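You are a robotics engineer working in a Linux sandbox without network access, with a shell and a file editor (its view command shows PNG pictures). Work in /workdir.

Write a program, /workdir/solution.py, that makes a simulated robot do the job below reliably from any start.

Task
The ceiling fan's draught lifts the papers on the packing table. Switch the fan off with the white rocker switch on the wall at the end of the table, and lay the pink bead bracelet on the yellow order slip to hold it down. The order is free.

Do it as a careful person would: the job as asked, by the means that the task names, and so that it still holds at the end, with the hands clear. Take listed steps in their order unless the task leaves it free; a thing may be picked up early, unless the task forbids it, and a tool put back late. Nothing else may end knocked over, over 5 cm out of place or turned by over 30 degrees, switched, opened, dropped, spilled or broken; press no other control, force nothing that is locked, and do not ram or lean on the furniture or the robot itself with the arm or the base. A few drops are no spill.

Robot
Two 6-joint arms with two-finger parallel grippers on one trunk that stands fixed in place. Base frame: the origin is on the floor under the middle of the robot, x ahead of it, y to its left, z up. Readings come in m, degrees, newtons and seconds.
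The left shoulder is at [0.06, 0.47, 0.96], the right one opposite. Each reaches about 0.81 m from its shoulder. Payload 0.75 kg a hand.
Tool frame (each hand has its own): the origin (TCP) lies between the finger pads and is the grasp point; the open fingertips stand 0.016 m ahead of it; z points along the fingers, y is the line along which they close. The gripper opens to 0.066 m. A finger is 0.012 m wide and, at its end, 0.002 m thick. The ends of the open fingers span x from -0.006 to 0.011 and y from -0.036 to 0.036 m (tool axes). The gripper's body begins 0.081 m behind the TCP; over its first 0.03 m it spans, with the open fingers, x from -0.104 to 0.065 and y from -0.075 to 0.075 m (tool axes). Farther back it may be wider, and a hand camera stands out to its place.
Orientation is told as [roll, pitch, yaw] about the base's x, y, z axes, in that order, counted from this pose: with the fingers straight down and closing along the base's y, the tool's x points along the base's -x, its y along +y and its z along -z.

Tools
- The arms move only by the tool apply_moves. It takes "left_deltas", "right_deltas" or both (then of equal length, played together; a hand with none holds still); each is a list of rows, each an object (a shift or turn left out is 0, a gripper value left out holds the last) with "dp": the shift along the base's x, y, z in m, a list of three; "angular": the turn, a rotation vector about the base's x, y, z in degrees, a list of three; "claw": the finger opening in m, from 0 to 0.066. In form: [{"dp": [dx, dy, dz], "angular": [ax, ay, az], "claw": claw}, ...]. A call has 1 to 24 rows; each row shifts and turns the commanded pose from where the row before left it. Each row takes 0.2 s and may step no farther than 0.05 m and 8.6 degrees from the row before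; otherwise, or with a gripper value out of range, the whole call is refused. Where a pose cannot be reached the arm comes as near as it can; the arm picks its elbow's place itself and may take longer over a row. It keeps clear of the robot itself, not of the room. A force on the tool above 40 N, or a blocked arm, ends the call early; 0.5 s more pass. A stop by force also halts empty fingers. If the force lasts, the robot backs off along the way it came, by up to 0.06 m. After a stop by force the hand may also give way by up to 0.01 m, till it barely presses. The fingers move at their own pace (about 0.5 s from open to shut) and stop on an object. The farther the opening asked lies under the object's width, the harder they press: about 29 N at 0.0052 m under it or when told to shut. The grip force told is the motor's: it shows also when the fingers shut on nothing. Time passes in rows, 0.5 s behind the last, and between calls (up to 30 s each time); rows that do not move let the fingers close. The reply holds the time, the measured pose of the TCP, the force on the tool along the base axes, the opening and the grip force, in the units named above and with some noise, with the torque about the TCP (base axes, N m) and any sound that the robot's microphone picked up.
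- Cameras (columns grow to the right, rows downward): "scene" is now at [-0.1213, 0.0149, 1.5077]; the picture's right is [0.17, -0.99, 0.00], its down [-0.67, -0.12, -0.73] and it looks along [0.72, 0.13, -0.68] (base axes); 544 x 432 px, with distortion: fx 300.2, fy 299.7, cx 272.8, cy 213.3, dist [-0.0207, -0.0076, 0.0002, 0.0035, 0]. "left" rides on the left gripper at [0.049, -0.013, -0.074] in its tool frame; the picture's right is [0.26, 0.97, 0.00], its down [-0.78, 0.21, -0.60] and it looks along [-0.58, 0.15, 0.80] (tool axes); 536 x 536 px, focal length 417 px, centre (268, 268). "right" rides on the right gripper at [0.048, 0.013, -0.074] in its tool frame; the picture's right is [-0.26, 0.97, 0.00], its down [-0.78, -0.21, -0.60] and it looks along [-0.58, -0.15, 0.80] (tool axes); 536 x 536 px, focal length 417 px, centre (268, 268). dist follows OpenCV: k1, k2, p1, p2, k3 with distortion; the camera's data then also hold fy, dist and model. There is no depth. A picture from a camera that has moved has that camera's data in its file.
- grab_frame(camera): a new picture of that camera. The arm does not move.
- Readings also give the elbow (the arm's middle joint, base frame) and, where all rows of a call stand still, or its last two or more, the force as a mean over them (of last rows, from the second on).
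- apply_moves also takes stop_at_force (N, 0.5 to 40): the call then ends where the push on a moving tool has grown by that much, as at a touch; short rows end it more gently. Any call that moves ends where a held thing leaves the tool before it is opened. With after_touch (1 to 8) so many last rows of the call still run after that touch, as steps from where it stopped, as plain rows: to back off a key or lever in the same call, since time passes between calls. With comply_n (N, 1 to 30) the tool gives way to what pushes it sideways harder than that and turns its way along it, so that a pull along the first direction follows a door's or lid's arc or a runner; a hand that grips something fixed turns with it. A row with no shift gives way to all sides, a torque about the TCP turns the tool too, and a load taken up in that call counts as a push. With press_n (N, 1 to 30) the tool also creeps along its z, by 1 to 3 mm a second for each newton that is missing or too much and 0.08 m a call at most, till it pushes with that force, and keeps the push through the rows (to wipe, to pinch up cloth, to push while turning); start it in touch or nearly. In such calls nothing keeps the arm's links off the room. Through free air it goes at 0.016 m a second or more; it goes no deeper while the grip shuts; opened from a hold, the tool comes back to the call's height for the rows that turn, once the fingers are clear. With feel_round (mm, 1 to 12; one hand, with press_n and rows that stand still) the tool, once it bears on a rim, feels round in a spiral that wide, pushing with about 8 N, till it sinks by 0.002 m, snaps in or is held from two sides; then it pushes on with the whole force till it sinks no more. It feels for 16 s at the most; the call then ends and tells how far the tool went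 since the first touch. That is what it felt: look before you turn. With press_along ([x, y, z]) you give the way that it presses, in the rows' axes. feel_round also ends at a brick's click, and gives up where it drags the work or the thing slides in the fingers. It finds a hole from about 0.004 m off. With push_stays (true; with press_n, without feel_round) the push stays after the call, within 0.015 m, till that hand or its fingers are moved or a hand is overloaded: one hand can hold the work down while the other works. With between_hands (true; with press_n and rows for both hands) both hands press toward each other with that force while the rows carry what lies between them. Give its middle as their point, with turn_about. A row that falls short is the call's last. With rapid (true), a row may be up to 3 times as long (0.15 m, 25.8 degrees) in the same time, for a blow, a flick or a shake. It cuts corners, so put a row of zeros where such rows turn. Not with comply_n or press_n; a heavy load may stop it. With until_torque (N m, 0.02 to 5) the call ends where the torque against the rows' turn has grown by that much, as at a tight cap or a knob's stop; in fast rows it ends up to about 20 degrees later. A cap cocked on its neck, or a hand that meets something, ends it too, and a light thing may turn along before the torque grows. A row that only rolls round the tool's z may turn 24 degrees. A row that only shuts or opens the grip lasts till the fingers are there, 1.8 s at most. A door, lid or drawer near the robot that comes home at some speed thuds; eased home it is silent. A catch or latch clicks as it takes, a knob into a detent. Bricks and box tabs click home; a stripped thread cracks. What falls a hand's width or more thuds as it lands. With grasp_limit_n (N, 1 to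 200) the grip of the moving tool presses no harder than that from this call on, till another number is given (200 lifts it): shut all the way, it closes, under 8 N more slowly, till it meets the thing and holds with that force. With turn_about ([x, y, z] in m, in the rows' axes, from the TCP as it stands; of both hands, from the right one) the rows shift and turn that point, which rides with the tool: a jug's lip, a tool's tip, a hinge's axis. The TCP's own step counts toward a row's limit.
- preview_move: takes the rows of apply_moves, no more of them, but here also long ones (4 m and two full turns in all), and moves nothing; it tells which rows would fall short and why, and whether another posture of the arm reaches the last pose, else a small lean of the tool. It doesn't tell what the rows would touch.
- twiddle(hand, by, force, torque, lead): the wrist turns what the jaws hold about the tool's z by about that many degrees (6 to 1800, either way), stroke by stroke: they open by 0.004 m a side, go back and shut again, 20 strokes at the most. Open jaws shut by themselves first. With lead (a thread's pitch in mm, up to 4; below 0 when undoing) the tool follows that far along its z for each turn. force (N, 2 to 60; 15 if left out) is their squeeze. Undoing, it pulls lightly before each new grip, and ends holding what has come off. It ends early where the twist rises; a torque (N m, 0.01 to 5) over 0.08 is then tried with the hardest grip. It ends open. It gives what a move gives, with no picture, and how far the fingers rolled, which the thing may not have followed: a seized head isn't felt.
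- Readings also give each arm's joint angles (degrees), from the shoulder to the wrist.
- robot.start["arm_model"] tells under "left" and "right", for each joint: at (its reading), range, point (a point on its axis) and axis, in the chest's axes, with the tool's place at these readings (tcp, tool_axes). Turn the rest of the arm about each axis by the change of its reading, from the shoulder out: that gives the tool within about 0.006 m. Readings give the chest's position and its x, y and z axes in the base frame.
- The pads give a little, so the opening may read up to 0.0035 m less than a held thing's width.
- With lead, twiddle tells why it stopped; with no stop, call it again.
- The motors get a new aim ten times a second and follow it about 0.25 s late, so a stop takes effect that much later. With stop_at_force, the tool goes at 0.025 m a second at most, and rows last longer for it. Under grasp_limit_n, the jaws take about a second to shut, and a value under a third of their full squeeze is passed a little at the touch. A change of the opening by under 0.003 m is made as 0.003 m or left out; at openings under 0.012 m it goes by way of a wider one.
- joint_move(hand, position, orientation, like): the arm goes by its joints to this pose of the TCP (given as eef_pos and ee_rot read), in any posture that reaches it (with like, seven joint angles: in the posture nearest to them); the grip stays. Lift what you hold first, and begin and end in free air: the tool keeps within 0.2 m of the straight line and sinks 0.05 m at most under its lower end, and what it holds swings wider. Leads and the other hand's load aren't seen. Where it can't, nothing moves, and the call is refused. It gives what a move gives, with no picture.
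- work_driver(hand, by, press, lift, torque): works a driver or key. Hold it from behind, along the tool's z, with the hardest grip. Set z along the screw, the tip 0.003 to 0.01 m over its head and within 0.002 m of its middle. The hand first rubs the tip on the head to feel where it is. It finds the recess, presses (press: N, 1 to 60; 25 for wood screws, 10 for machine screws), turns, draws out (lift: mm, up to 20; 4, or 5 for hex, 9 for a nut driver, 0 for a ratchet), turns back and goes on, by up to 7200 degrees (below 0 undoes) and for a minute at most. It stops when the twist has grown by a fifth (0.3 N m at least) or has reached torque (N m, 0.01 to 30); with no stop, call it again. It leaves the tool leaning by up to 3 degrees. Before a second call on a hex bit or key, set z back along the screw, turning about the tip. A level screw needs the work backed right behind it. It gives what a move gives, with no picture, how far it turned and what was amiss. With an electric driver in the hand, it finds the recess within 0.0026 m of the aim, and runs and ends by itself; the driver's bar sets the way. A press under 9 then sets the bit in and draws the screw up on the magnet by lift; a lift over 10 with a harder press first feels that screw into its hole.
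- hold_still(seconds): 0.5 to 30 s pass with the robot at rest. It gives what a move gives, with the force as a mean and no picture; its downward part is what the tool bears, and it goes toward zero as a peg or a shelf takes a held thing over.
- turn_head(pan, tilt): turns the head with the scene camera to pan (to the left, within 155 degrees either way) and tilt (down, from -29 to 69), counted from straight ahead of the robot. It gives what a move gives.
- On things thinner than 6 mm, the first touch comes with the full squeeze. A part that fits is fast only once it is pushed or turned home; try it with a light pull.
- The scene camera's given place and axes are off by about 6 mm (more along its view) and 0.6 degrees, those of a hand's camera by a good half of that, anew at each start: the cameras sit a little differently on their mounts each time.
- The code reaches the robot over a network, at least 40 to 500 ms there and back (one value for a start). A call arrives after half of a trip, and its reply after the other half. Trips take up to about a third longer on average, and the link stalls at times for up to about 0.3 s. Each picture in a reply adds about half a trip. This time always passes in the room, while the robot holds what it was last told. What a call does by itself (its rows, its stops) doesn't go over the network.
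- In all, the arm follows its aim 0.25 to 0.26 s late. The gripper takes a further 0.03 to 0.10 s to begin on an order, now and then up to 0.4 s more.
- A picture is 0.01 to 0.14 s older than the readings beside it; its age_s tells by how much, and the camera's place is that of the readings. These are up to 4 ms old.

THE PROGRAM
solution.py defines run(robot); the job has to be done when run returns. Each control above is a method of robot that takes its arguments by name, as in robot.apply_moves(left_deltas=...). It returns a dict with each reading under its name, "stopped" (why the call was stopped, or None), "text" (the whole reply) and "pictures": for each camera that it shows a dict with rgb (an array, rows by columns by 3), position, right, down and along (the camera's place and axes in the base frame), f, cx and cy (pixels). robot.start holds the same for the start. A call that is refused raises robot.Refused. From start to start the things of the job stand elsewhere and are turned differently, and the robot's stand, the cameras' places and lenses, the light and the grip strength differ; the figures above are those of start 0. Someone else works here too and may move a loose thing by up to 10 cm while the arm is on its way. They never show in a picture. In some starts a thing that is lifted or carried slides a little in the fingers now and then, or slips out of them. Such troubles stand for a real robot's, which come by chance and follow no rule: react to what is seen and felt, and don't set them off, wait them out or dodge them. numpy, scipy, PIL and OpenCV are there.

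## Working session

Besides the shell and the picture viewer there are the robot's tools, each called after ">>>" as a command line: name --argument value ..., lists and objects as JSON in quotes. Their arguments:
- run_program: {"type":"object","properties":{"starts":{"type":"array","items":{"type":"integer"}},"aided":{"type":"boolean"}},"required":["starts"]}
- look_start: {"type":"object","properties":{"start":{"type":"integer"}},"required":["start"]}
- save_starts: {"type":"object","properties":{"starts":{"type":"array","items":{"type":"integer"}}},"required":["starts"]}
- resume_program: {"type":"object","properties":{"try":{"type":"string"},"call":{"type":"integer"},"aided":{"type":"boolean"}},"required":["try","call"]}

Start 0 reads:
t: 0.0
left_eef_pos: [0.2998, 0.4698, 1.1574]
left_ee_rot: [0.1, 0.5, 0.0]
left_ft_force: [-0.2, 0.0, -0.1]
left_wrist_torque: [-0.04, -0.01, -0.04]
left_finger_gap: 0.0659
left_grip_force: 0.1
left_joint angles: [0.1, -19.3, 0.0, 91.0, -0.1, 108.9, 0.1]
left_elbow: [0.0172, 0.4701, 1.2629]
right_eef_pos: [0.2998, -0.4703, 1.1576]
right_ee_rot: [-0.1, 0.4, 0.1]
right_ft_force: [-0.3, -1.1, 0.1]
right_wrist_torque: [-0.03, 0.01, 0.01]
right_finger_gap: 0.0659
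right_grip_force: 0.1
right_joint angles: [0.0, -19.3, 0.0, 91.0, -0.1, 108.8, -0.1]
right_elbow: [0.0168, -0.4698, 1.2631]
chest position: [-0.0, 0.0001, 0.9601]
chest axes: [[1.0, 0.0, 0.0], [0.0, 1.0, 0.0], [0.0, 0.0, 1.0]]
head pan, tilt: [9.9, 43.2]
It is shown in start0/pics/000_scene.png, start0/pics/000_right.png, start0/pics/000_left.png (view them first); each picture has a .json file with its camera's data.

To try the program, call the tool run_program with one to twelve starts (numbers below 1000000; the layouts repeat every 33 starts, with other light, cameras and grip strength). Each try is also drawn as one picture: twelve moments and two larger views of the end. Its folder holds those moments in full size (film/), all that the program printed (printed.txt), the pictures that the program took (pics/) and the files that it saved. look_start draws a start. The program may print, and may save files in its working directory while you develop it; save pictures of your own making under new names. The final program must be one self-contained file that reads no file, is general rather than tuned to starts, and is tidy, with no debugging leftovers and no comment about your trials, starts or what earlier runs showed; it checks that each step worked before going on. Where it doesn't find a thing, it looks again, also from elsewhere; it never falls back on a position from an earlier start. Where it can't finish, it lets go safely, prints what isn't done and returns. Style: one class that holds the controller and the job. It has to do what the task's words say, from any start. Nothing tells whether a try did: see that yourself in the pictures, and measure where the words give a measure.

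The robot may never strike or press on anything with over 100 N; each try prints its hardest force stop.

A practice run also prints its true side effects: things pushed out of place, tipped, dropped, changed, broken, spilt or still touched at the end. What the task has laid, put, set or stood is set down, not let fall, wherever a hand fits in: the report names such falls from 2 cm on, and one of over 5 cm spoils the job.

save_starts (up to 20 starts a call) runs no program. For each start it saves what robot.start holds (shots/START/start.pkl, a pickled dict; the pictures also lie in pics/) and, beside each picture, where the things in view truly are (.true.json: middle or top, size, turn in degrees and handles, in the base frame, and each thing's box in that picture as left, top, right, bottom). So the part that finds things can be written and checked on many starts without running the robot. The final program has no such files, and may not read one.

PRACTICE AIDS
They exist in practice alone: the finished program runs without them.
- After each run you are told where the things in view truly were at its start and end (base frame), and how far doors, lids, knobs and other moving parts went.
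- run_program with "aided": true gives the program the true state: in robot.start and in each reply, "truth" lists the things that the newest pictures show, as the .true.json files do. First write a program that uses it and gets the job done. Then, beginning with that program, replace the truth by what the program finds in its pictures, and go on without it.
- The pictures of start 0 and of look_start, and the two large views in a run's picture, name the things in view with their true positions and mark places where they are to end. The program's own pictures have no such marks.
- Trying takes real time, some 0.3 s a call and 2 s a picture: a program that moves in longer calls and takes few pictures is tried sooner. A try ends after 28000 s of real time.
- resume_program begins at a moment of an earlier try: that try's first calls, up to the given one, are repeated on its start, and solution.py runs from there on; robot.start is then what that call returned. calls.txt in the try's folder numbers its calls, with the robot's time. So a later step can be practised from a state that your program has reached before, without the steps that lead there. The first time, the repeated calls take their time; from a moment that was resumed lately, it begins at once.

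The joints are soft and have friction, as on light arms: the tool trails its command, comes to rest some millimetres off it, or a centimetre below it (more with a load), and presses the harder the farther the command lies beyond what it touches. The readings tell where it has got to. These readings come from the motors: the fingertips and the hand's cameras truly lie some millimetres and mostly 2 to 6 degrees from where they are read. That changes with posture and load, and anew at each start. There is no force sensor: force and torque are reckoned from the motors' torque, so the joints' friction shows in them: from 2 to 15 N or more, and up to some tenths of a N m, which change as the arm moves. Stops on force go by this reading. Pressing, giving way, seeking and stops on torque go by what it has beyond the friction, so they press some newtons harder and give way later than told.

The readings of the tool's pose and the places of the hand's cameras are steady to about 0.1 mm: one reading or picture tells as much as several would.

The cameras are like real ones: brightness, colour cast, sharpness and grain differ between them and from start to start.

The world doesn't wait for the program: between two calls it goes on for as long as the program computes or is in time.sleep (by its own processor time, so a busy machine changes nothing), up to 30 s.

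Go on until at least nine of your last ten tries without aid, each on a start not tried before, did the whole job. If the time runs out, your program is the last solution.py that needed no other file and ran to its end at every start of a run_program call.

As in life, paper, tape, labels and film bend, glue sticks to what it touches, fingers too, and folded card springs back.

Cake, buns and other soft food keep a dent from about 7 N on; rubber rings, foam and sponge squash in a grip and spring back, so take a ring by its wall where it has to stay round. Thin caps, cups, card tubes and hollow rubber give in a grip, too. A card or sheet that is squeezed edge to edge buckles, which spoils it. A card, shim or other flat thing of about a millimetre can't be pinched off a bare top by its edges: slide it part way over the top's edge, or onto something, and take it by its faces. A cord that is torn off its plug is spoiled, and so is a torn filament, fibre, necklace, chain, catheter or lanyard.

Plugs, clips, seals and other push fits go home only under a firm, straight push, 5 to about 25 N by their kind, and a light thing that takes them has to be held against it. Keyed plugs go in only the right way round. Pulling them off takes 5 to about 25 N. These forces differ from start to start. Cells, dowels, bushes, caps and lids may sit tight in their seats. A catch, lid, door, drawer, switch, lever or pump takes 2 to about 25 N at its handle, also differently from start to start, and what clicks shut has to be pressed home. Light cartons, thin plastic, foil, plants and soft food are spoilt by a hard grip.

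```bash
cd /workdir && ls -laR . | head -50 && cat start0/pics/*.json
```

```text
.:
total 16
drwxr-xr-x  4 agent agent 4096 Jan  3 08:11 .
drwxr-xr-x 22 root  root  4096 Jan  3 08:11 ..
drwxr-xr-x  2 agent agent 4096 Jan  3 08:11 pics
drwxr-xr-x  3 agent agent 4096 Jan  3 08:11 start0

./pics:
total 8
drwxr-xr-x 2 agent agent 4096 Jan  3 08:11 .
drwxr-xr-x 4 agent agent 4096 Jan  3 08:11 ..

./start0:
total 12
drwxr-xr-x 3 agent agent 4096 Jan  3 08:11 .
drwxr-xr-x 4 agent agent 4096 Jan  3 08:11 ..
drwxr-xr-x 2 agent agent 4096 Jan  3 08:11 pics

./start0/pics:
total 1144
drwxr-xr-x 2 agent agent   4096 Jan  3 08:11 .
drwxr-xr-x 3 agent agent   4096 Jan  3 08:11 ..
-rw-r--r-- 1 agent agent    197 Jan  1  1970 000_left.json
-rw-r--r-- 1 agent agent 369306 Jan  1  1970 000_left.png
-rw-r--r-- 1 agent agent    200 Jan  1  1970 000_right.json
-rw-r--r-- 1 agent agent 395833 Jan  1  1970 000_right.png
-rw-r--r-- 1 agent agent    278 Jan  1  1970 000_scene.json
-rw-r--r-- 1 agent agent 377992 Jan  1  1970 000_scene.png
{"position": [0.2518, 0.4568, 1.2318], "right": [-0.2563, 0.9666, 0.0032], "down": [0.781, 0.2051, 0.5898], "along": [0.5695, 0.1536, -0.8076], "f": 417.0, "cx": 268.0, "cy": 268.0, "age_s": 0.107}{"position": [0.2531, -0.4575, 1.2309], "right": [0.2554, 0.9668, -0.0041], "down": [0.7803, -0.2037, 0.5914], "along": [0.5709, -0.1543, -0.8064], "f": 417.0, "cx": 268.0, "cy": 268.0, "age_s": 0.09}{"position": [-0.1213, 0.0149, 1.5077], "right": [0.1716, -0.9852, 0.0], "down": [-0.6741, -0.1174, -0.7292], "along": [0.7184, 0.1251, -0.6843], "f": 300.2, "cx": 272.8, "cy": 213.3, "fy": 299.7, "dist": [-0.0207, -0.0076, 0.0002, 0.0035, 0], "model": "radial", "age_s": 0.102}
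```

View /workdir/start0/pics/000_scene.png

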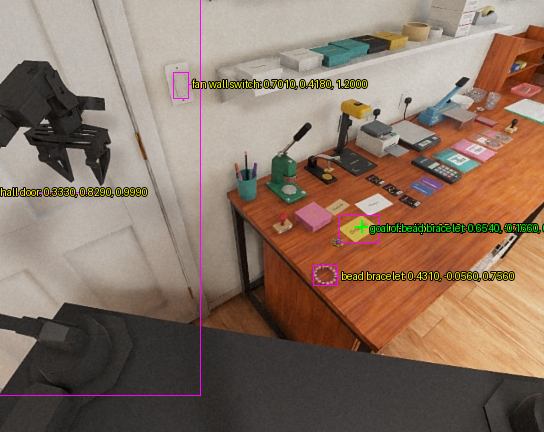

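View /workdir/start0/pics/000_right.png

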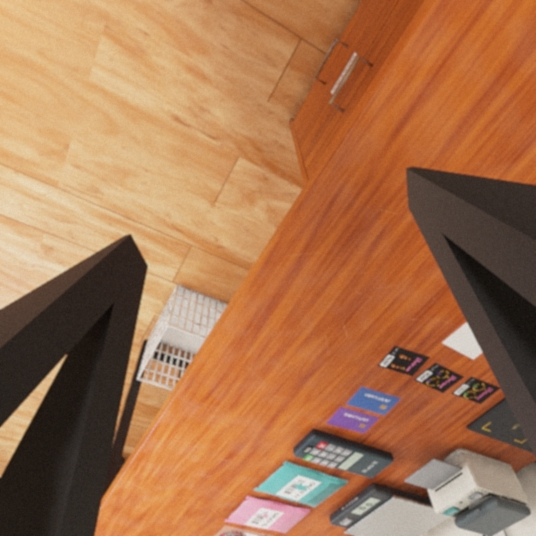

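View /workdir/start0/pics/000_left.png

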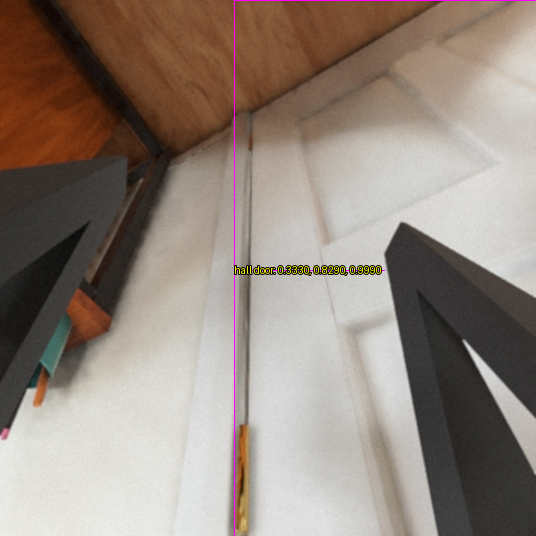

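>>> save_starts --starts '[0,1,2,3,4,5,6,7,8,9,10,11,12,13,14,15,16,17,18,19]'

```text
shots/0: start.pkl, pics/000_scene.true.json, pics/000_right.true.json, pics/000_left.true.json
shots/1: start.pkl, pics/000_scene.true.json, pics/000_right.true.json, pics/000_left.true.json
shots/2: start.pkl, pics/000_scene.true.json, pics/000_right.true.json, pics/000_left.true.json
shots/3: start.pkl, pics/000_scene.true.json, pics/000_right.true.json, pics/000_left.true.json
shots/4: start.pkl, pics/000_scene.true.json, pics/000_right.true.json, pics/000_left.true.json
shots/5: start.pkl, pics/000_scene.true.json, pics/000_right.true.json, pics/000_left.true.json
shots/6: start.pkl, pics/000_scene.true.json, pics/000_right.true.json, pics/000_left.true.json
shots/7: start.pkl, pics/000_scene.true.json, pics/000_right.true.json, pics/000_left.true.json
shots/8: start.pkl, pics/000_scene.true.json, pics/000_right.true.json, pics/000_left.true.json
shots/9: start.pkl, pics/000_scene.true.json, pics/000_right.true.json, pics/000_left.true.json
shots/10: start.pkl, pics/000_scene.true.json, pics/000_right.true.json, pics/000_left.true.json
shots/11: start.pkl, pics/000_scene.true.json, pics/000_right.true.json, pics/000_left.true.json
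shots/12: start.pkl, pics/000_scene.true.json, pics/000_right.true.json, pics/000_left.true.json
shots/13: start.pkl, pics/000_scene.true.json, pics/000_right.true.json, pics/000_left.true.json
shots/14: start.pkl, pics/000_scene.true.json, pics/000_right.true.json, pics/000_left.true.json
shots/15: start.pkl, pics/000_scene.true.json, pics/000_right.true.json, pics/000_left.true.json
shots/16: start.pkl, pics/000_scene.true.json, pics/000_right.true.json, pics/000_left.true.json
shots/17: start.pkl, pics/000_scene.true.json, pics/000_right.true.json, pics/000_left.true.json
shots/18: start.pkl, pics/000_scene.true.json, pics/000_right.true.json, pics/000_left.true.json
shots/19: start.pkl, pics/000_scene.true.json, pics/000_right.true.json, pics/000_left.true.json
```

```bash
cd /workdir && ls shots shots/0 pics | head -80; cat shots/0/*.true.json; nproc; free -g; python3 -c "import cv2, scipy, numpy, sys; print(cv2.__version__, scipy.__version__, numpy.__version__, sys.version)"; pip list 2>/dev/null
```

```text
pics:

shots:
0
1
10
11
12
13
14
15
16
17
18
19
2
3
4
5
6
7
8
9

shots/0:
pics
start.pkl
2
               total        used        free      shared  buff/cache   available
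Mem:               3           0           3           0           0           3
Swap:              0           0           0
4.12.0 1.16.1 2.3.5 3.13.15 (main, Aug  5 2026, 12:25:43) [GCC 15.3.0]cat: 'shots/0/*.true.json': No such file or directory
```

```bash
cd /workdir && ls shots/0/pics; for f in shots/0/pics/*.true.json; do echo $f; cat $f; echo; done; python3 -c "
import pickle
d=pickle.load(open('shots/0/start.pkl','rb'))
for k,v in d.items():
    if k=='pictures':
        for c,p in v.items(): print(c,{a:(b if a!='rgb' else b.shape) for a,b in p.items()})
    else: print(repr(k),v)
"
```

```text
000_left.json
000_left.png
000_left.true.json
000_right.json
000_right.png
000_right.true.json
000_scene.json
000_scene.png
000_scene.true.json
shots/0/pics/000_left.true.json
{"time_s": 0.0, "things": [{"name": "fan wall switch", "centre": [0.701, 0.418, 1.2], "handles": [[0.699, 0.416, 1.2]], "moves": "slides", "axis": [0.71, 0.71, 0.0], "now": -0.0, "shut_open": [0.0, 0.002]}, {"name": "bead bracelet", "centre": [0.431, -0.056, 0.756], "size": [0.074, 0.082, 0.012], "yaw": -98.0, "tilt": 0, "foot_top_z": [0.75, 0.762]}, {"name": "order slip", "centre": [0.654, -0.166, 0.75], "size": [0.12, 0.08, 0.001], "yaw": -45.0, "tilt": 0, "foot_top_z": [0.75, 0.751]}, {"name": "hall door", "centre": [0.333, 0.829, 0.999], "handles": [[0.052, 1.011, 1.02]], "moves": "turns", "axis": [0.0, 0.0, 1.0], "pivot": [0.594, 0.535, 1.0], "now": 0.0, "shut_open": [0.0, 100.0], "box": [234, 0, 536, 536]}]}
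shots/0/pics/000_right.true.json
{"time_s": 0.0, "things": [{"name": "fan wall switch", "centre": [0.701, 0.418, 1.2], "handles": [[0.699, 0.416, 1.2]], "moves": "slides", "axis": [0.71, 0.71, 0.0], "now": -0.0, "shut_open": [0.0, 0.002]}, {"name": "bead bracelet", "centre": [0.431, -0.056, 0.756], "size": [0.074, 0.082, 0.012], "yaw": -98.0, "tilt": 0, "foot_top_z": [0.75, 0.762]}, {"name": "order slip", "centre": [0.654, -0.166, 0.75], "size": [0.12, 0.08, 0.001], "yaw": -45.0, "tilt": 0, "foot_top_z": [0.75, 0.751]}, {"name": "hall door", "centre": [0.333, 0.829, 0.999], "handles": [[0.052, 1.011, 1.02]], "moves": "turns", "axis": [0.0, 0.0, 1.0], "pivot": [0.594, 0.535, 1.0], "now": 0.0, "shut_open": [0.0, 100.0]}]}
shots/0/pics/000_scene.true.json
{"time_s": 0.0, "things": [{"name": "fan wall switch", "centre": [0.701, 0.418, 1.2], "handles": [[0.699, 0.416, 1.2]], "moves": "slides", "axis": [0.71, 0.71, 0.0], "now": -0.0, "shut_open": [0.0, 0.002], "box": [173, 72, 188, 98]}, {"name": "bead bracelet", "centre": [0.431, -0.056, 0.756], "size": [0.074, 0.082, 0.012], "yaw": -98.0, "tilt": 0, "foot_top_z": [0.75, 0.762], "box": [313, 265, 337, 285]}, {"name": "order slip", "centre": [0.654, -0.166, 0.75], "size": [0.12, 0.08, 0.001], "yaw": -45.0, "tilt": 0, "foot_top_z": [0.75, 0.751], "box": [339, 215, 379, 242]}, {"name": "hall door", "centre": [0.333, 0.829, 0.999], "handles": [[0.052, 1.011, 1.02]], "moves": "turns", "axis": [0.0, 0.0, 1.0], "pivot": [0.594, 0.535, 1.0], "now": 0.0, "shut_open": [0.0, 100.0], "box": [-4, -15, 200, 395]}]}
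'stopped' None
'text' t: 0.0
left_eef_pos: [0.2998, 0.4698, 1.1574]
left_ee_rot: [0.1, 0.5, 0.0]
left_ft_force: [-0.2, 0.0, -0.1]
left_wrist_torque: [-0.04, -0.01, -0.04]
left_finger_gap: 0.0659
left_grip_force: 0.1
left_joint angles: [0.1, -19.3, 0.0, 91.0, -0.1, 108.9, 0.1]
left_elbow: [0.0172, 0.4701, 1.2629]
right_eef_pos: [0.2998, -0.4703, 1.1576]
right_ee_rot: [-0.1, 0.4, 0.1]
right_ft_force: [-0.3, -1.1, 0.1]
right_wrist_torque: [-0.03, 0.01, 0.01]
right_finger_gap: 0.0659
right_grip_force: 0.1
right_joint angles: [0.0, -19.3, 0.0, 91.0, -0.1, 108.8, -0.1]
right_elbow: [0.0168, -0.4698, 1.2631]
chest position: [-0.0, 0.0001, 0.9601]
chest axes: [[1.0, 0.0, 0.0], [0.0, 1.0, 0.0], [0.0, 0.0, 1.0]]
head pan, tilt: [9.9, 43.2]
't' 0.0
'left_eef_pos' [0.2998, 0.4698, 1.1574]
'left_ee_rot' [0.1, 0.5, 0.0]
'left_ft_force' [-0.2, 0.0, -0.1]
'left_wrist_torque' [-0.04, -0.01, -0.04]
'left_finger_gap' 0.0659
'left_grip_force' 0.1
'left_joint angles' [0.1, -19.3, 0.0, 91.0, -0.1, 108.9, 0.1]
'left_elbow' [0.0172, 0.4701, 1.2629]
'right_eef_pos' [0.2998, -0.4703, 1.1576]
'right_ee_rot' [-0.1, 0.4, 0.1]
'right_ft_force' [-0.3, -1.1, 0.1]
'right_wrist_torque' [-0.03, 0.01, 0.01]
'right_finger_gap' 0.0659
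'right_grip_force' 0.1
'right_joint angles' [0.0, -19.3, 0.0, 91.0, -0.1, 108.8, -0.1]
'right_elbow' [0.0168, -0.4698, 1.2631]
'chest position' [-0.0, 0.0001, 0.9601]
'chest axes' [[1.0, 0.0, 0.0], [0.0, 1.0, 0.0], [0.0, 0.0, 1.0]]
'head pan, tilt' [9.9, 43.2]
scene {'position': array([-0.1213,  0.0149,  1.5077]), 'right': array([ 0.1716, -0.9852,  0.    ]), 'down': array([-0.6741, -0.1174, -0.7292]), 'along': array([ 0.7184,  0.1251, -0.6843]), 'f': 300.2, 'cx': 272.8, 'cy': 213.3, 'fy': 299.7, 'dist': array([-0.0207, -0.0076,  0.0002,  0.0035,  0.    ]), 'model': 'radial', 'age_s': 0.102, 'rgb': (432, 544, 3)}
right {'position': array([ 0.2531, -0.4575,  1.2309]), 'right': array([ 0.2554,  0.9668, -0.0041]), 'down': array([ 0.7803, -0.2037,  0.5914]), 'along': array([ 0.5709, -0.1543, -0.8064]), 'f': 417.0, 'cx': 268.0, 'cy': 268.0, 'age_s': 0.09, 'rgb': (536, 536, 3)}
left {'position': array([0.2518, 0.4568, 1.2318]), 'right': array([-0.2563,  0.9666,  0.0032]), 'down': array([0.781 , 0.2051, 0.5898]), 'along': array([ 0.5695,  0.1536, -0.8076]), 'f': 417.0, 'cx': 268.0, 'cy': 268.0, 'age_s': 0.107, 'rgb': (536, 536, 3)}
'arm_model' {'left': {'at': [0.15, -19.32, 0.0, 90.98, -0.09, 108.89, 0.11], 'range': [[-175.0, 175.0], [-104.0, 70.0], [0.0, 0.0], [2.0, 178.0], [-175.0, 175.0], [-105.0, 126.0], [-175.0, 175.0]], 'point': [[0.06, 0.47, -0.0481], [0.06, 0.47, 0.0], [0.06, 0.47, 0.0], [0.0169, 0.4701, 0.3028], [0.2068, 0.4696, 0.3658], [0.3017, 0.4694, 0.3972], [0.3007, 0.4695, 0.2925]], 'axis': [[0.0, 0.0, -1.0], [0.0026, 1.0, 0.0], [0.0, 0.0, 0.0], [0.0026, 1.0, 0.0], [-0.9492, 0.0024, -0.3148], [0.0021, 1.0, 0.0015], [0.0094, -0.0015, 1.0]], 'slides': [False, False, False, False, False, False, False], 'tcp': [0.2999, 0.4697, 0.1975], 'tool_axes': [[-1.0, -0.0006, 0.0086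], [-0.0006, 1.0, 0.0015], [-0.0086, 0.0015, -1.0]]}, 'right': {'at': [-0.01, -19.35, 0.0, 90.98, -0.11, 108.82, -0.14], 'range': [[-175.0, 175.0], [-104.0, 70.0], [0.0, 0.0], [2.0, 178.0], [-175.0, 175.0], [-105.0, 126.0], [-175.0, 175.0]], 'point': [[0.06, -0.47, -0.048], [0.06, -0.47, 0.0], [0.06, -0.47, 0.0], [0.0168, -0.47, 0.3028], [0.2066, -0.47, 0.3658], [0.3015, -0.4701, 0.3973], [0.3007, -0.4702, 0.2926]], 'axis': [[0.0, 0.0, 1.0], [0.0002, 1.0, 0.0], [0.0, 0.0, 0.0], [0.0002, 1.0, 0.0], [0.9491, -0.0002, 0.3151], [0.0008, 1.0, -0.0018], [-0.0078, -0.0018, -1.0]], 'slides': [False, False, False, False, False, False, False], 'tcp': [0.3, -0.4704, 0.1976], 'tool_axes': [[-1.0, -0.0009, 0.007], [-0.0009, 1.0, -0.0017], [-0.007, -0.0018, -1.0]]}}
```

```bash
cd /workdir && mkdir -p dev && cat > dev/ov.py <<'E'
import pickle, json, numpy as np, cv2
ims=[]
for s in range(20):
    d=pickle.load(open(f'shots/{s}/start.pkl','rb'))
    t=json.load(open(f'shots/{s}/pics/000_scene.true.json'))
    T={x['name']:x for x in t['things']}
    sw=T['fan wall switch'];b=T['bead bracelet'];o=T['order slip']
    print(s,'sw',sw['centre'],sw['axis'],sw['now'],sw['shut_open'],sw['moves'],'| br',b['centre'],b['size'],b['yaw'],'| slip',o['centre'],o['size'],o['yaw'],d['head pan, tilt'],d['pictures']['scene']['position'],d['chest position'],[k for k in T if k not in('fan wall switch','bead bracelet','order slip')], d['left_eef_pos'])
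    im=d['pictures']['scene']['rgb'].copy()
    cv2.putText(im,str(s),(5,420),0,1,(255,255,0),2)
    ims.append(im)
for k in range(0,20,6):
    g=ims[k:k+6]
    while len(g)<6: g.append(np.zeros_like(ims[0]))
    cv2.imwrite(f'dev/ov{k//6}.png',np.vstack([np.hstack(g[:3]),np.hstack(g[3:])])[:,:,::-1])
E
python3 dev/ov.py
```

```text
0 sw [0.701, 0.418, 1.2] [0.71, 0.71, 0.0] -0.0 [0.0, 0.002] slides | br [0.431, -0.056, 0.756] [0.074, 0.082, 0.012] -98.0 | slip [0.654, -0.166, 0.75] [0.12, 0.08, 0.001] -45.0 [9.9, 43.2] [-0.1213  0.0149  1.5077] [-0.0, 0.0001, 0.9601] ['hall door'] [0.2998, 0.4698, 1.1574]
1 sw [0.701, 0.348, 1.2] [0.71, 0.71, 0.0] -0.0 [0.0, 0.002] slides | br [0.462, -0.107, 0.756] [0.074, 0.082, 0.012] 141.0 | slip [0.654, -0.237, 0.75] [0.12, 0.08, 0.001] -45.0 [2.0, 43.9] [-0.1207  0.0031  1.5066] [-0.0, 0.0001, 0.9599] ['hall door'] [0.3003, 0.4696, 1.1578]
2 sw [0.63, 0.348, 1.2] [0.71, 0.71, 0.0] -0.0 [0.0, 0.002] slides | br [0.46, -0.049, 0.756] [0.074, 0.082, 0.012] -69.0 | slip [0.583, -0.237, 0.75] [0.12, 0.08, 0.001] -45.0 [7.8, 37.7] [-0.1167  0.0124  1.5162] [0.0001, 0.0001, 0.9601] ['hall door'] [0.3004, 0.4704, 1.158]
3 sw [0.701, 0.418, 1.2] [0.71, 0.71, 0.0] -0.0 [0.0, 0.002] slides | br [0.436, -0.057, 0.756] [0.074, 0.082, 0.012] 136.0 | slip [0.654, -0.166, 0.75] [0.12, 0.08, 0.001] -45.0 [13.5, 43.2] [-0.1224  0.0203  1.5076] [0.0, 0.0001, 0.9601] ['hall door'] [0.3001, 0.4698, 1.1572]
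4 sw [0.63, 0.348, 1.2] [0.71, 0.71, 0.0] -0.0 [0.0, 0.002] slides | br [0.457, -0.057, 0.756] [0.074, 0.082, 0.012] 160.0 | slip [0.583, -0.237, 0.75] [0.12, 0.08, 0.001] -45.0 [8.9, 42.0] [-0.12    0.0136  1.5095] [-0.0, -0.0001, 0.9601] ['hall door'] [0.3003, 0.47, 1.1576]
5 sw [0.701, 0.348, 1.2] [0.71, 0.71, 0.0] -0.0 [0.0, 0.002] slides | br [0.439, -0.112, 0.756] [0.074, 0.082, 0.012] 20.0 | slip [0.654, -0.237, 0.75] [0.12, 0.08, 0.001] -45.0 [-0.6, 37.2] [-1.155e-01 -9.000e-04  1.517e+00] [0.0001, 0.0001, 0.96] ['hall door'] [0.3001, 0.4699, 1.1581]
6 sw [0.595, 0.383, 1.2] [0.71, 0.71, 0.0] -0.0 [0.0, 0.002] slides | br [0.396, -0.033, 0.756] [0.074, 0.082, 0.012] -3.0 | slip [0.548, -0.202, 0.75] [0.12, 0.08, 0.001] -45.0 [12.4, 41.9] [-0.121   0.0189  1.5096] [-0.0001, -0.0, 0.9599] ['hall door'] [0.3003, 0.4694, 1.1581]
7 sw [0.701, 0.418, 1.2] [0.71, 0.71, 0.0] -0.0 [0.0, 0.002] slides | br [0.431, -0.067, 0.756] [0.074, 0.082, 0.012] -154.0 | slip [0.654, -0.166, 0.75] [0.12, 0.08, 0.001] -45.0 [15.2, 38.3] [-0.1194  0.0239  1.5152] [0.0001, 0.0, 0.96] ['hall door'] [0.3003, 0.4702, 1.1578]
8 sw [0.63, 0.418, 1.2] [0.71, 0.71, 0.0] -0.0 [0.0, 0.002] slides | br [0.39, -0.051, 0.756] [0.074, 0.082, 0.012] -136.0 | slip [0.583, -0.166, 0.75] [0.12, 0.08, 0.001] -45.0 [17.5, 37.7] [-0.1201  0.0274  1.5161] [-0.0001, -0.0001, 0.9601] ['hall door'] [0.3002, 0.47, 1.1575]
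9 sw [0.701, 0.348, 1.2] [0.71, 0.71, 0.0] -0.0 [0.0, 0.002] slides | br [0.463, -0.103, 0.756] [0.074, 0.082, 0.012] 164.0 | slip [0.654, -0.237, 0.75] [0.12, 0.08, 0.001] -45.0 [-2.4, 35.3] [-0.1144 -0.0038  1.52  ] [-0.0001, -0.0001, 0.9601] ['hall door'] [0.3003, 0.4708, 1.1578]
10 sw [0.701, 0.348, 1.2] [0.71, 0.71, 0.0] -0.0 [0.0, 0.002] slides | br [0.479, -0.095, 0.756] [0.074, 0.082, 0.012] 52.0 | slip [0.654, -0.237, 0.75] [0.12, 0.08, 0.001] -45.0 [1.7, 35.6] [-0.1145  0.0028  1.5195] [0.0, -0.0, 0.9599] ['hall door'] [0.3004, 0.4697, 1.1578]
11 sw [0.595, 0.383, 1.2] [0.71, 0.71, 0.0] -0.0 [0.0, 0.002] slides | br [0.395, -0.04, 0.756] [0.074, 0.082, 0.012] -93.0 | slip [0.548, -0.202, 0.75] [0.12, 0.08, 0.001] -45.0 [13.1, 44.0] [-0.1229  0.0196  1.5065] [-0.0, 0.0002, 0.9599] ['hall door', 'gift box'] [0.3001, 0.4705, 1.1575]
12 sw [0.701, 0.348, 1.2] [0.71, 0.71, 0.0] -0.0 [0.0, 0.002] slides | br [0.46, -0.091, 0.756] [0.074, 0.082, 0.012] 97.0 | slip [0.654, -0.237, 0.75] [0.12, 0.08, 0.001] -45.0 [-3.4, 39.4] [-0.1172 -0.0053  1.5135] [0.0, -0.0, 0.9601] ['hall door'] [0.2998, 0.4703, 1.1576]
13 sw [0.666, 0.383, 1.2] [0.71, 0.71, 0.0] -0.0 [0.0, 0.002] slides | br [0.494, 0.012, 0.756] [0.074, 0.082, 0.012] -8.0 | slip [0.619, -0.202, 0.75] [0.12, 0.08, 0.001] -45.0 [-0.8, 48.5] [-1.2480e-01 -1.1000e-03  1.4998e+00] [0.0, 0.0002, 0.9599] ['hall door'] [0.3003, 0.47, 1.1571]
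14 sw [0.701, 0.348, 1.2] [0.71, 0.71, 0.0] -0.0 [0.0, 0.002] slides | br [0.471, -0.146, 0.756] [0.074, 0.082, 0.012] 109.0 | slip [0.654, -0.237, 0.75] [0.12, 0.08, 0.001] -45.0 [8.1, 42.3] [-0.1201  0.0123  1.509 ] [0.0, 0.0001, 0.9601] ['hall door'] [0.3002, 0.4703, 1.1579]
15 sw [0.63, 0.348, 1.2] [0.71, 0.71, 0.0] -0.0 [0.0, 0.002] slides | br [0.446, -0.06, 0.756] [0.074, 0.082, 0.012] -123.0 | slip [0.583, -0.237, 0.75] [0.12, 0.08, 0.001] -45.0 [-2.1, 32.9] [-0.1131 -0.0034  1.5239] [0.0001, 0.0001, 0.9598] ['hall door'] [0.2999, 0.4702, 1.1578]
16 sw [0.63, 0.418, 1.2] [0.71, 0.71, 0.0] -0.0 [0.0, 0.002] slides | br [0.472, 0.045, 0.756] [0.074, 0.082, 0.012] 37.0 | slip [0.583, -0.166, 0.75] [0.12, 0.08, 0.001] -45.0 [16.4, 41.1] [-0.122   0.0251  1.5108] [-0.0, 0.0001, 0.9601] ['hall door'] [0.3005, 0.4696, 1.1574]
17 sw [0.63, 0.348, 1.2] [0.71, 0.71, 0.0] -0.0 [0.0, 0.002] slides | br [0.396, -0.072, 0.756] [0.074, 0.082, 0.012] -135.0 | slip [0.583, -0.237, 0.75] [0.12, 0.08, 0.001] -45.0 [0.3, 41.6] [-1.1870e-01  4.0000e-04  1.5101e+00] [0.0, -0.0, 0.9599] ['hall door'] [0.3004, 0.4704, 1.1573]
18 sw [0.63, 0.348, 1.2] [0.71, 0.71, 0.0] -0.0 [0.0, 0.002] slides | br [0.44, -0.105, 0.756] [0.074, 0.082, 0.012] 46.0 | slip [0.583, -0.237, 0.75] [0.12, 0.08, 0.001] -45.0 [-1.8, 32.5] [-0.1127 -0.003   1.5247] [0.0, -0.0001, 0.9599] ['hall door'] [0.3002, 0.4697, 1.1572]
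19 sw [0.701, 0.348, 1.2] [0.71, 0.71, 0.0] -0.0 [0.0, 0.002] slides | br [0.472, -0.12, 0.756] [0.074, 0.082, 0.012] 170.0 | slip [0.654, -0.237, 0.75] [0.12, 0.08, 0.001] -45.0 [11.2, 38.6] [-0.1182  0.0175  1.5147] [-0.0001, 0.0001, 0.96] ['hall door'] [0.3003, 0.4694, 1.1574]
```

View /workdir/dev/ov0.png

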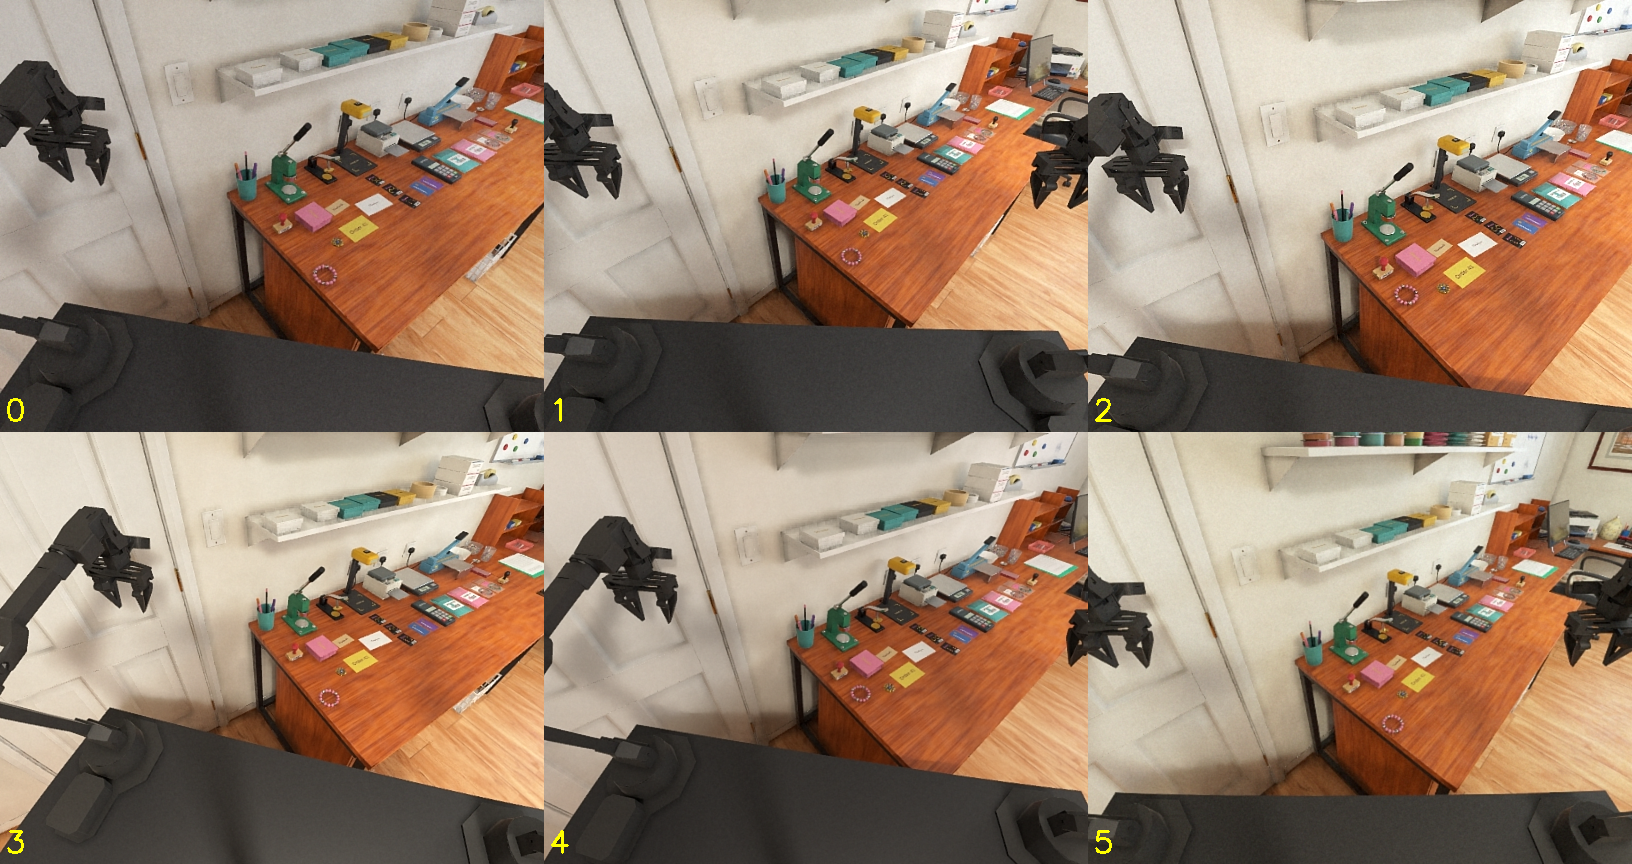

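View /workdir/dev/ov1.png

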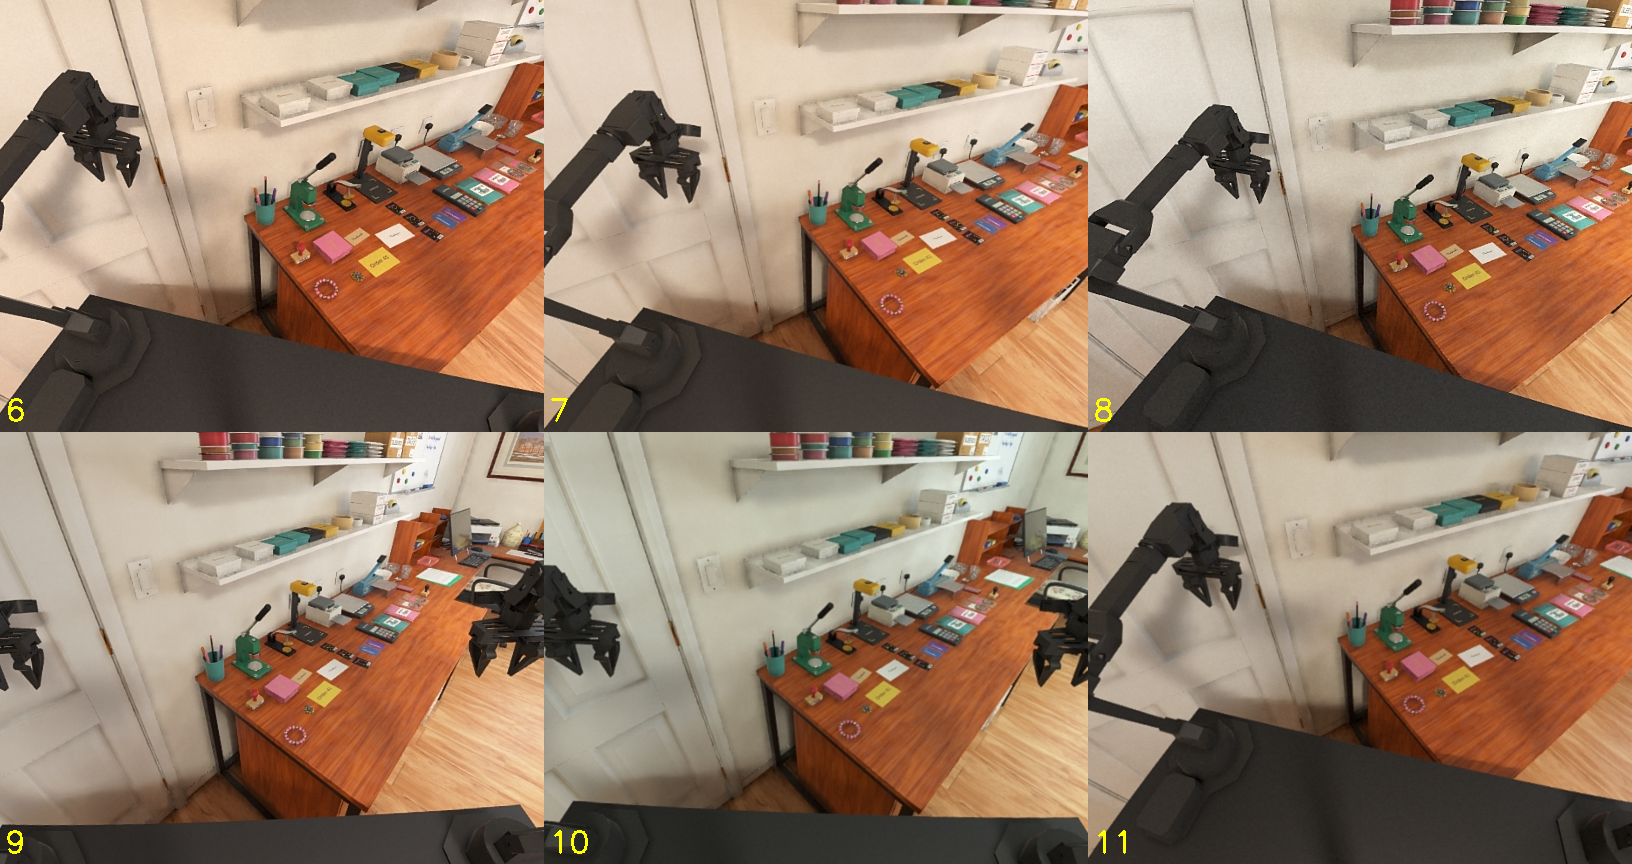

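View /workdir/dev/ov2.png

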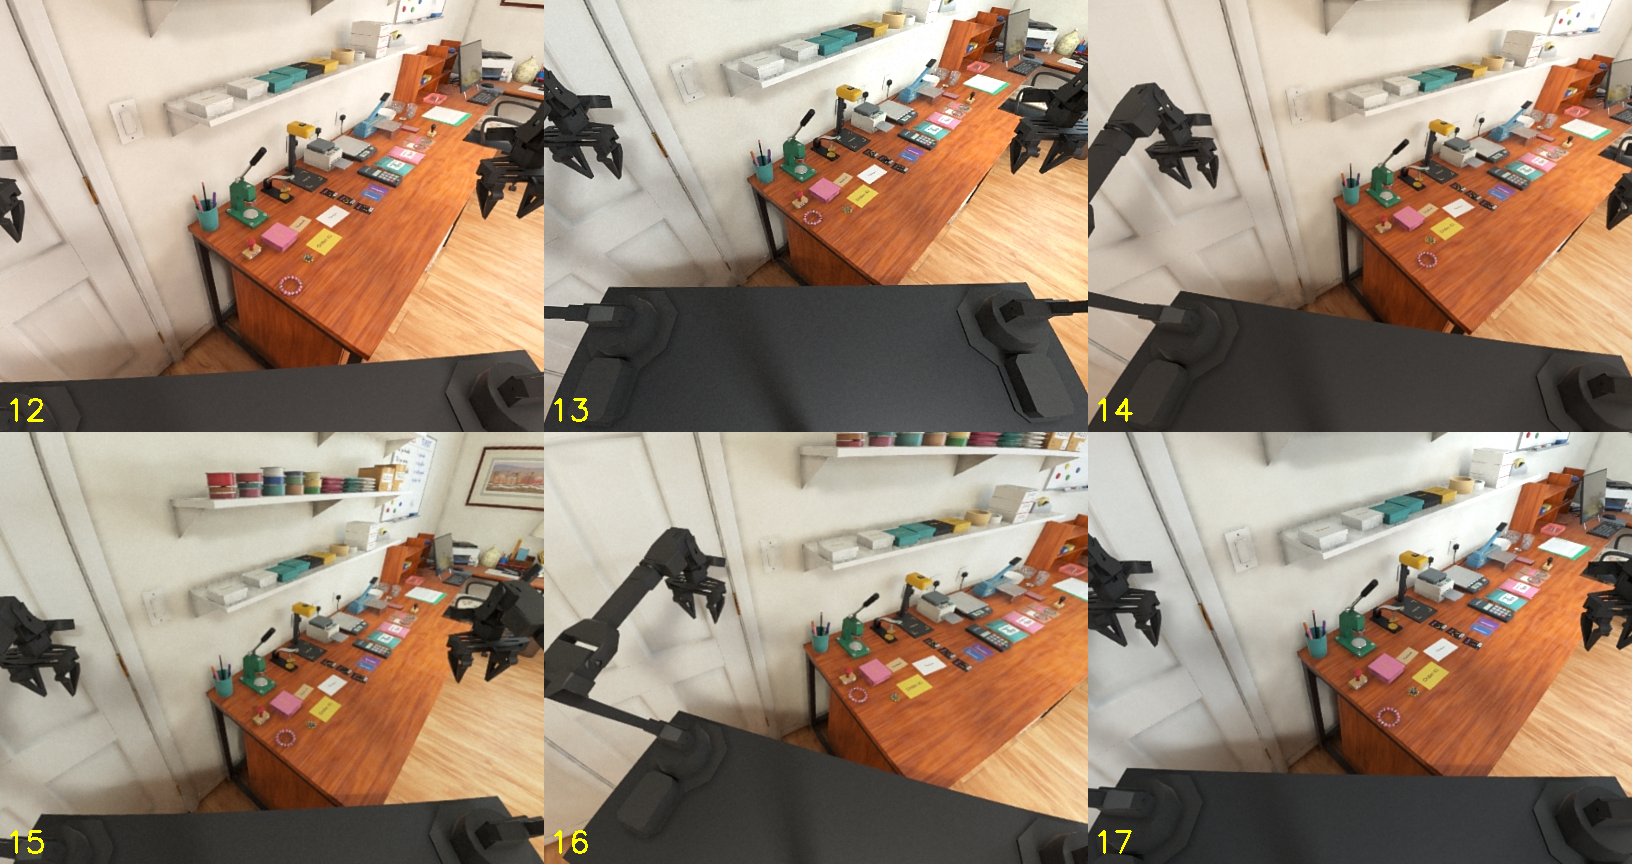

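```bash
cd /workdir && cat > dev/zoom.py <<'E'
import pickle, json, numpy as np, cv2
a=[];b=[]
for s in range(20):
    d=pickle.load(open(f'shots/{s}/start.pkl','rb'))
    t=json.load(open(f'shots/{s}/pics/000_scene.true.json'))
    T={x['name']:x for x in t['things']}
    im=d['pictures']['scene']['rgb']
    p=d['pictures']['scene']; print(s,p['f'],p['fy'],p['cx'],p['cy'],p['dist'],d['pictures']['left']['f'],d['pictures']['right']['f'],d['pictures']['left']['rgb'].shape,im.shape, d['pictures']['left'].get('dist'))
    x0,y0,x1,y1=T['fan wall switch']['box'];cx,cy=(x0+x1)//2,(y0+y1)//2
    a.append(cv2.resize(im[cy-40:cy+40,cx-40:cx+40],None,fx=4,fy=4,interpolation=cv2.INTER_CUBIC))
    x0,y0,x1,y1=T['order slip']['box'];cx,cy=(x0+x1)//2-25,(y0+y1)//2+15
    b.append(cv2.resize(im[cy-53:cy+53,cx-53:cx+53],None,fx=3,fy=3,interpolation=cv2.INTER_CUBIC))
    if 'gift box' in T: print(T['gift box'])
for n,g in(('sw',a),('tb',b)):
    cv2.imwrite(f'dev/z_{n}.png',np.vstack([np.hstack(g[k:k+5]) for k in range(0,20,5)])[:,:,::-1])
E
python3 dev/zoom.py
```

```text
0 300.2 299.7 272.8 213.3 [-0.0207 -0.0076  0.0002  0.0035  0.    ] 417.0 417.0 (536, 536, 3) (432, 544, 3) None
1 269.9 269.5 272.8 213.3 [-0.0207 -0.0076  0.0002  0.0035  0.    ] 417.0 417.0 (536, 536, 3) (432, 544, 3) None
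2 301.5 301.0 272.8 213.3 [-0.0207 -0.0076  0.0002  0.0035  0.    ] 417.0 417.0 (536, 536, 3) (432, 544, 3) None
3 256.0 255.6 272.8 213.3 [-0.0207 -0.0076  0.0002  0.0035  0.    ] 417.0 417.0 (536, 536, 3) (432, 544, 3) None
4 254.7 254.3 272.8 213.3 [-0.0207 -0.0076  0.0002  0.0035  0.    ] 417.0 417.0 (536, 536, 3) (432, 544, 3) None
5 267.4 266.9 272.8 213.3 [-0.0207 -0.0076  0.0002  0.0035  0.    ] 417.0 417.0 (536, 536, 3) (432, 544, 3) None
6 282.7 282.2 272.8 213.3 [-0.0207 -0.0076  0.0002  0.0035  0.    ] 417.0 417.0 (536, 536, 3) (432, 544, 3) None
7 278.5 278.0 272.8 213.3 [-0.0207 -0.0076  0.0002  0.0035  0.    ] 417.0 417.0 (536, 536, 3) (432, 544, 3) None
8 256.9 256.4 272.8 213.3 [-0.0207 -0.0076  0.0002  0.0035  0.    ] 417.0 417.0 (536, 536, 3) (432, 544, 3) None
9 278.5 278.0 272.8 213.3 [-0.0207 -0.0076  0.0002  0.0035  0.    ] 417.0 417.0 (536, 536, 3) (432, 544, 3) None
10 280.7 280.2 272.8 213.3 [-0.0207 -0.0076  0.0002  0.0035  0.    ] 417.0 417.0 (536, 536, 3) (432, 544, 3) None
11 257.8 257.3 272.8 213.3 [-0.0207 -0.0076  0.0002  0.0035  0.    ] 417.0 417.0 (536, 536, 3) (432, 544, 3) None
{'name': 'gift box', 'centre': [0.613, 0.156, 1.235], 'size': [0.09, 0.09, 0.03], 'yaw': -45.0, 'tilt': 0, 'foot_top_z': [1.22, 1.25], 'box': [264, 98, 308, 114]}
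12 294.5 294.0 272.8 213.3 [-0.0207 -0.0076  0.0002  0.0035  0.    ] 417.0 417.0 (536, 536, 3) (432, 544, 3) None
13 243.8 243.4 272.8 213.3 [-0.0207 -0.0076  0.0002  0.0035  0.    ] 417.0 417.0 (536, 536, 3) (432, 544, 3) None
14 250.9 250.5 272.8 213.3 [-0.0207 -0.0076  0.0002  0.0035  0.    ] 417.0 417.0 (536, 536, 3) (432, 544, 3) None
15 244.1 243.7 272.8 213.3 [-0.0207 -0.0076  0.0002  0.0035  0.    ] 417.0 417.0 (536, 536, 3) (432, 544, 3) None
16 241.0 240.6 272.8 213.3 [-0.0207 -0.0076  0.0002  0.0035  0.    ] 417.0 417.0 (536, 536, 3) (432, 544, 3) None
17 282.6 282.1 272.8 213.3 [-0.0207 -0.0076  0.0002  0.0035  0.    ] 417.0 417.0 (536, 536, 3) (432, 544, 3) None
18 255.7 255.3 272.8 213.3 [-0.0207 -0.0076  0.0002  0.0035  0.    ] 417.0 417.0 (536, 536, 3) (432, 544, 3) None
19 292.4 291.9 272.8 213.3 [-0.0207 -0.0076  0.0002  0.0035  0.    ] 417.0 417.0 (536, 536, 3) (432, 544, 3) None
```

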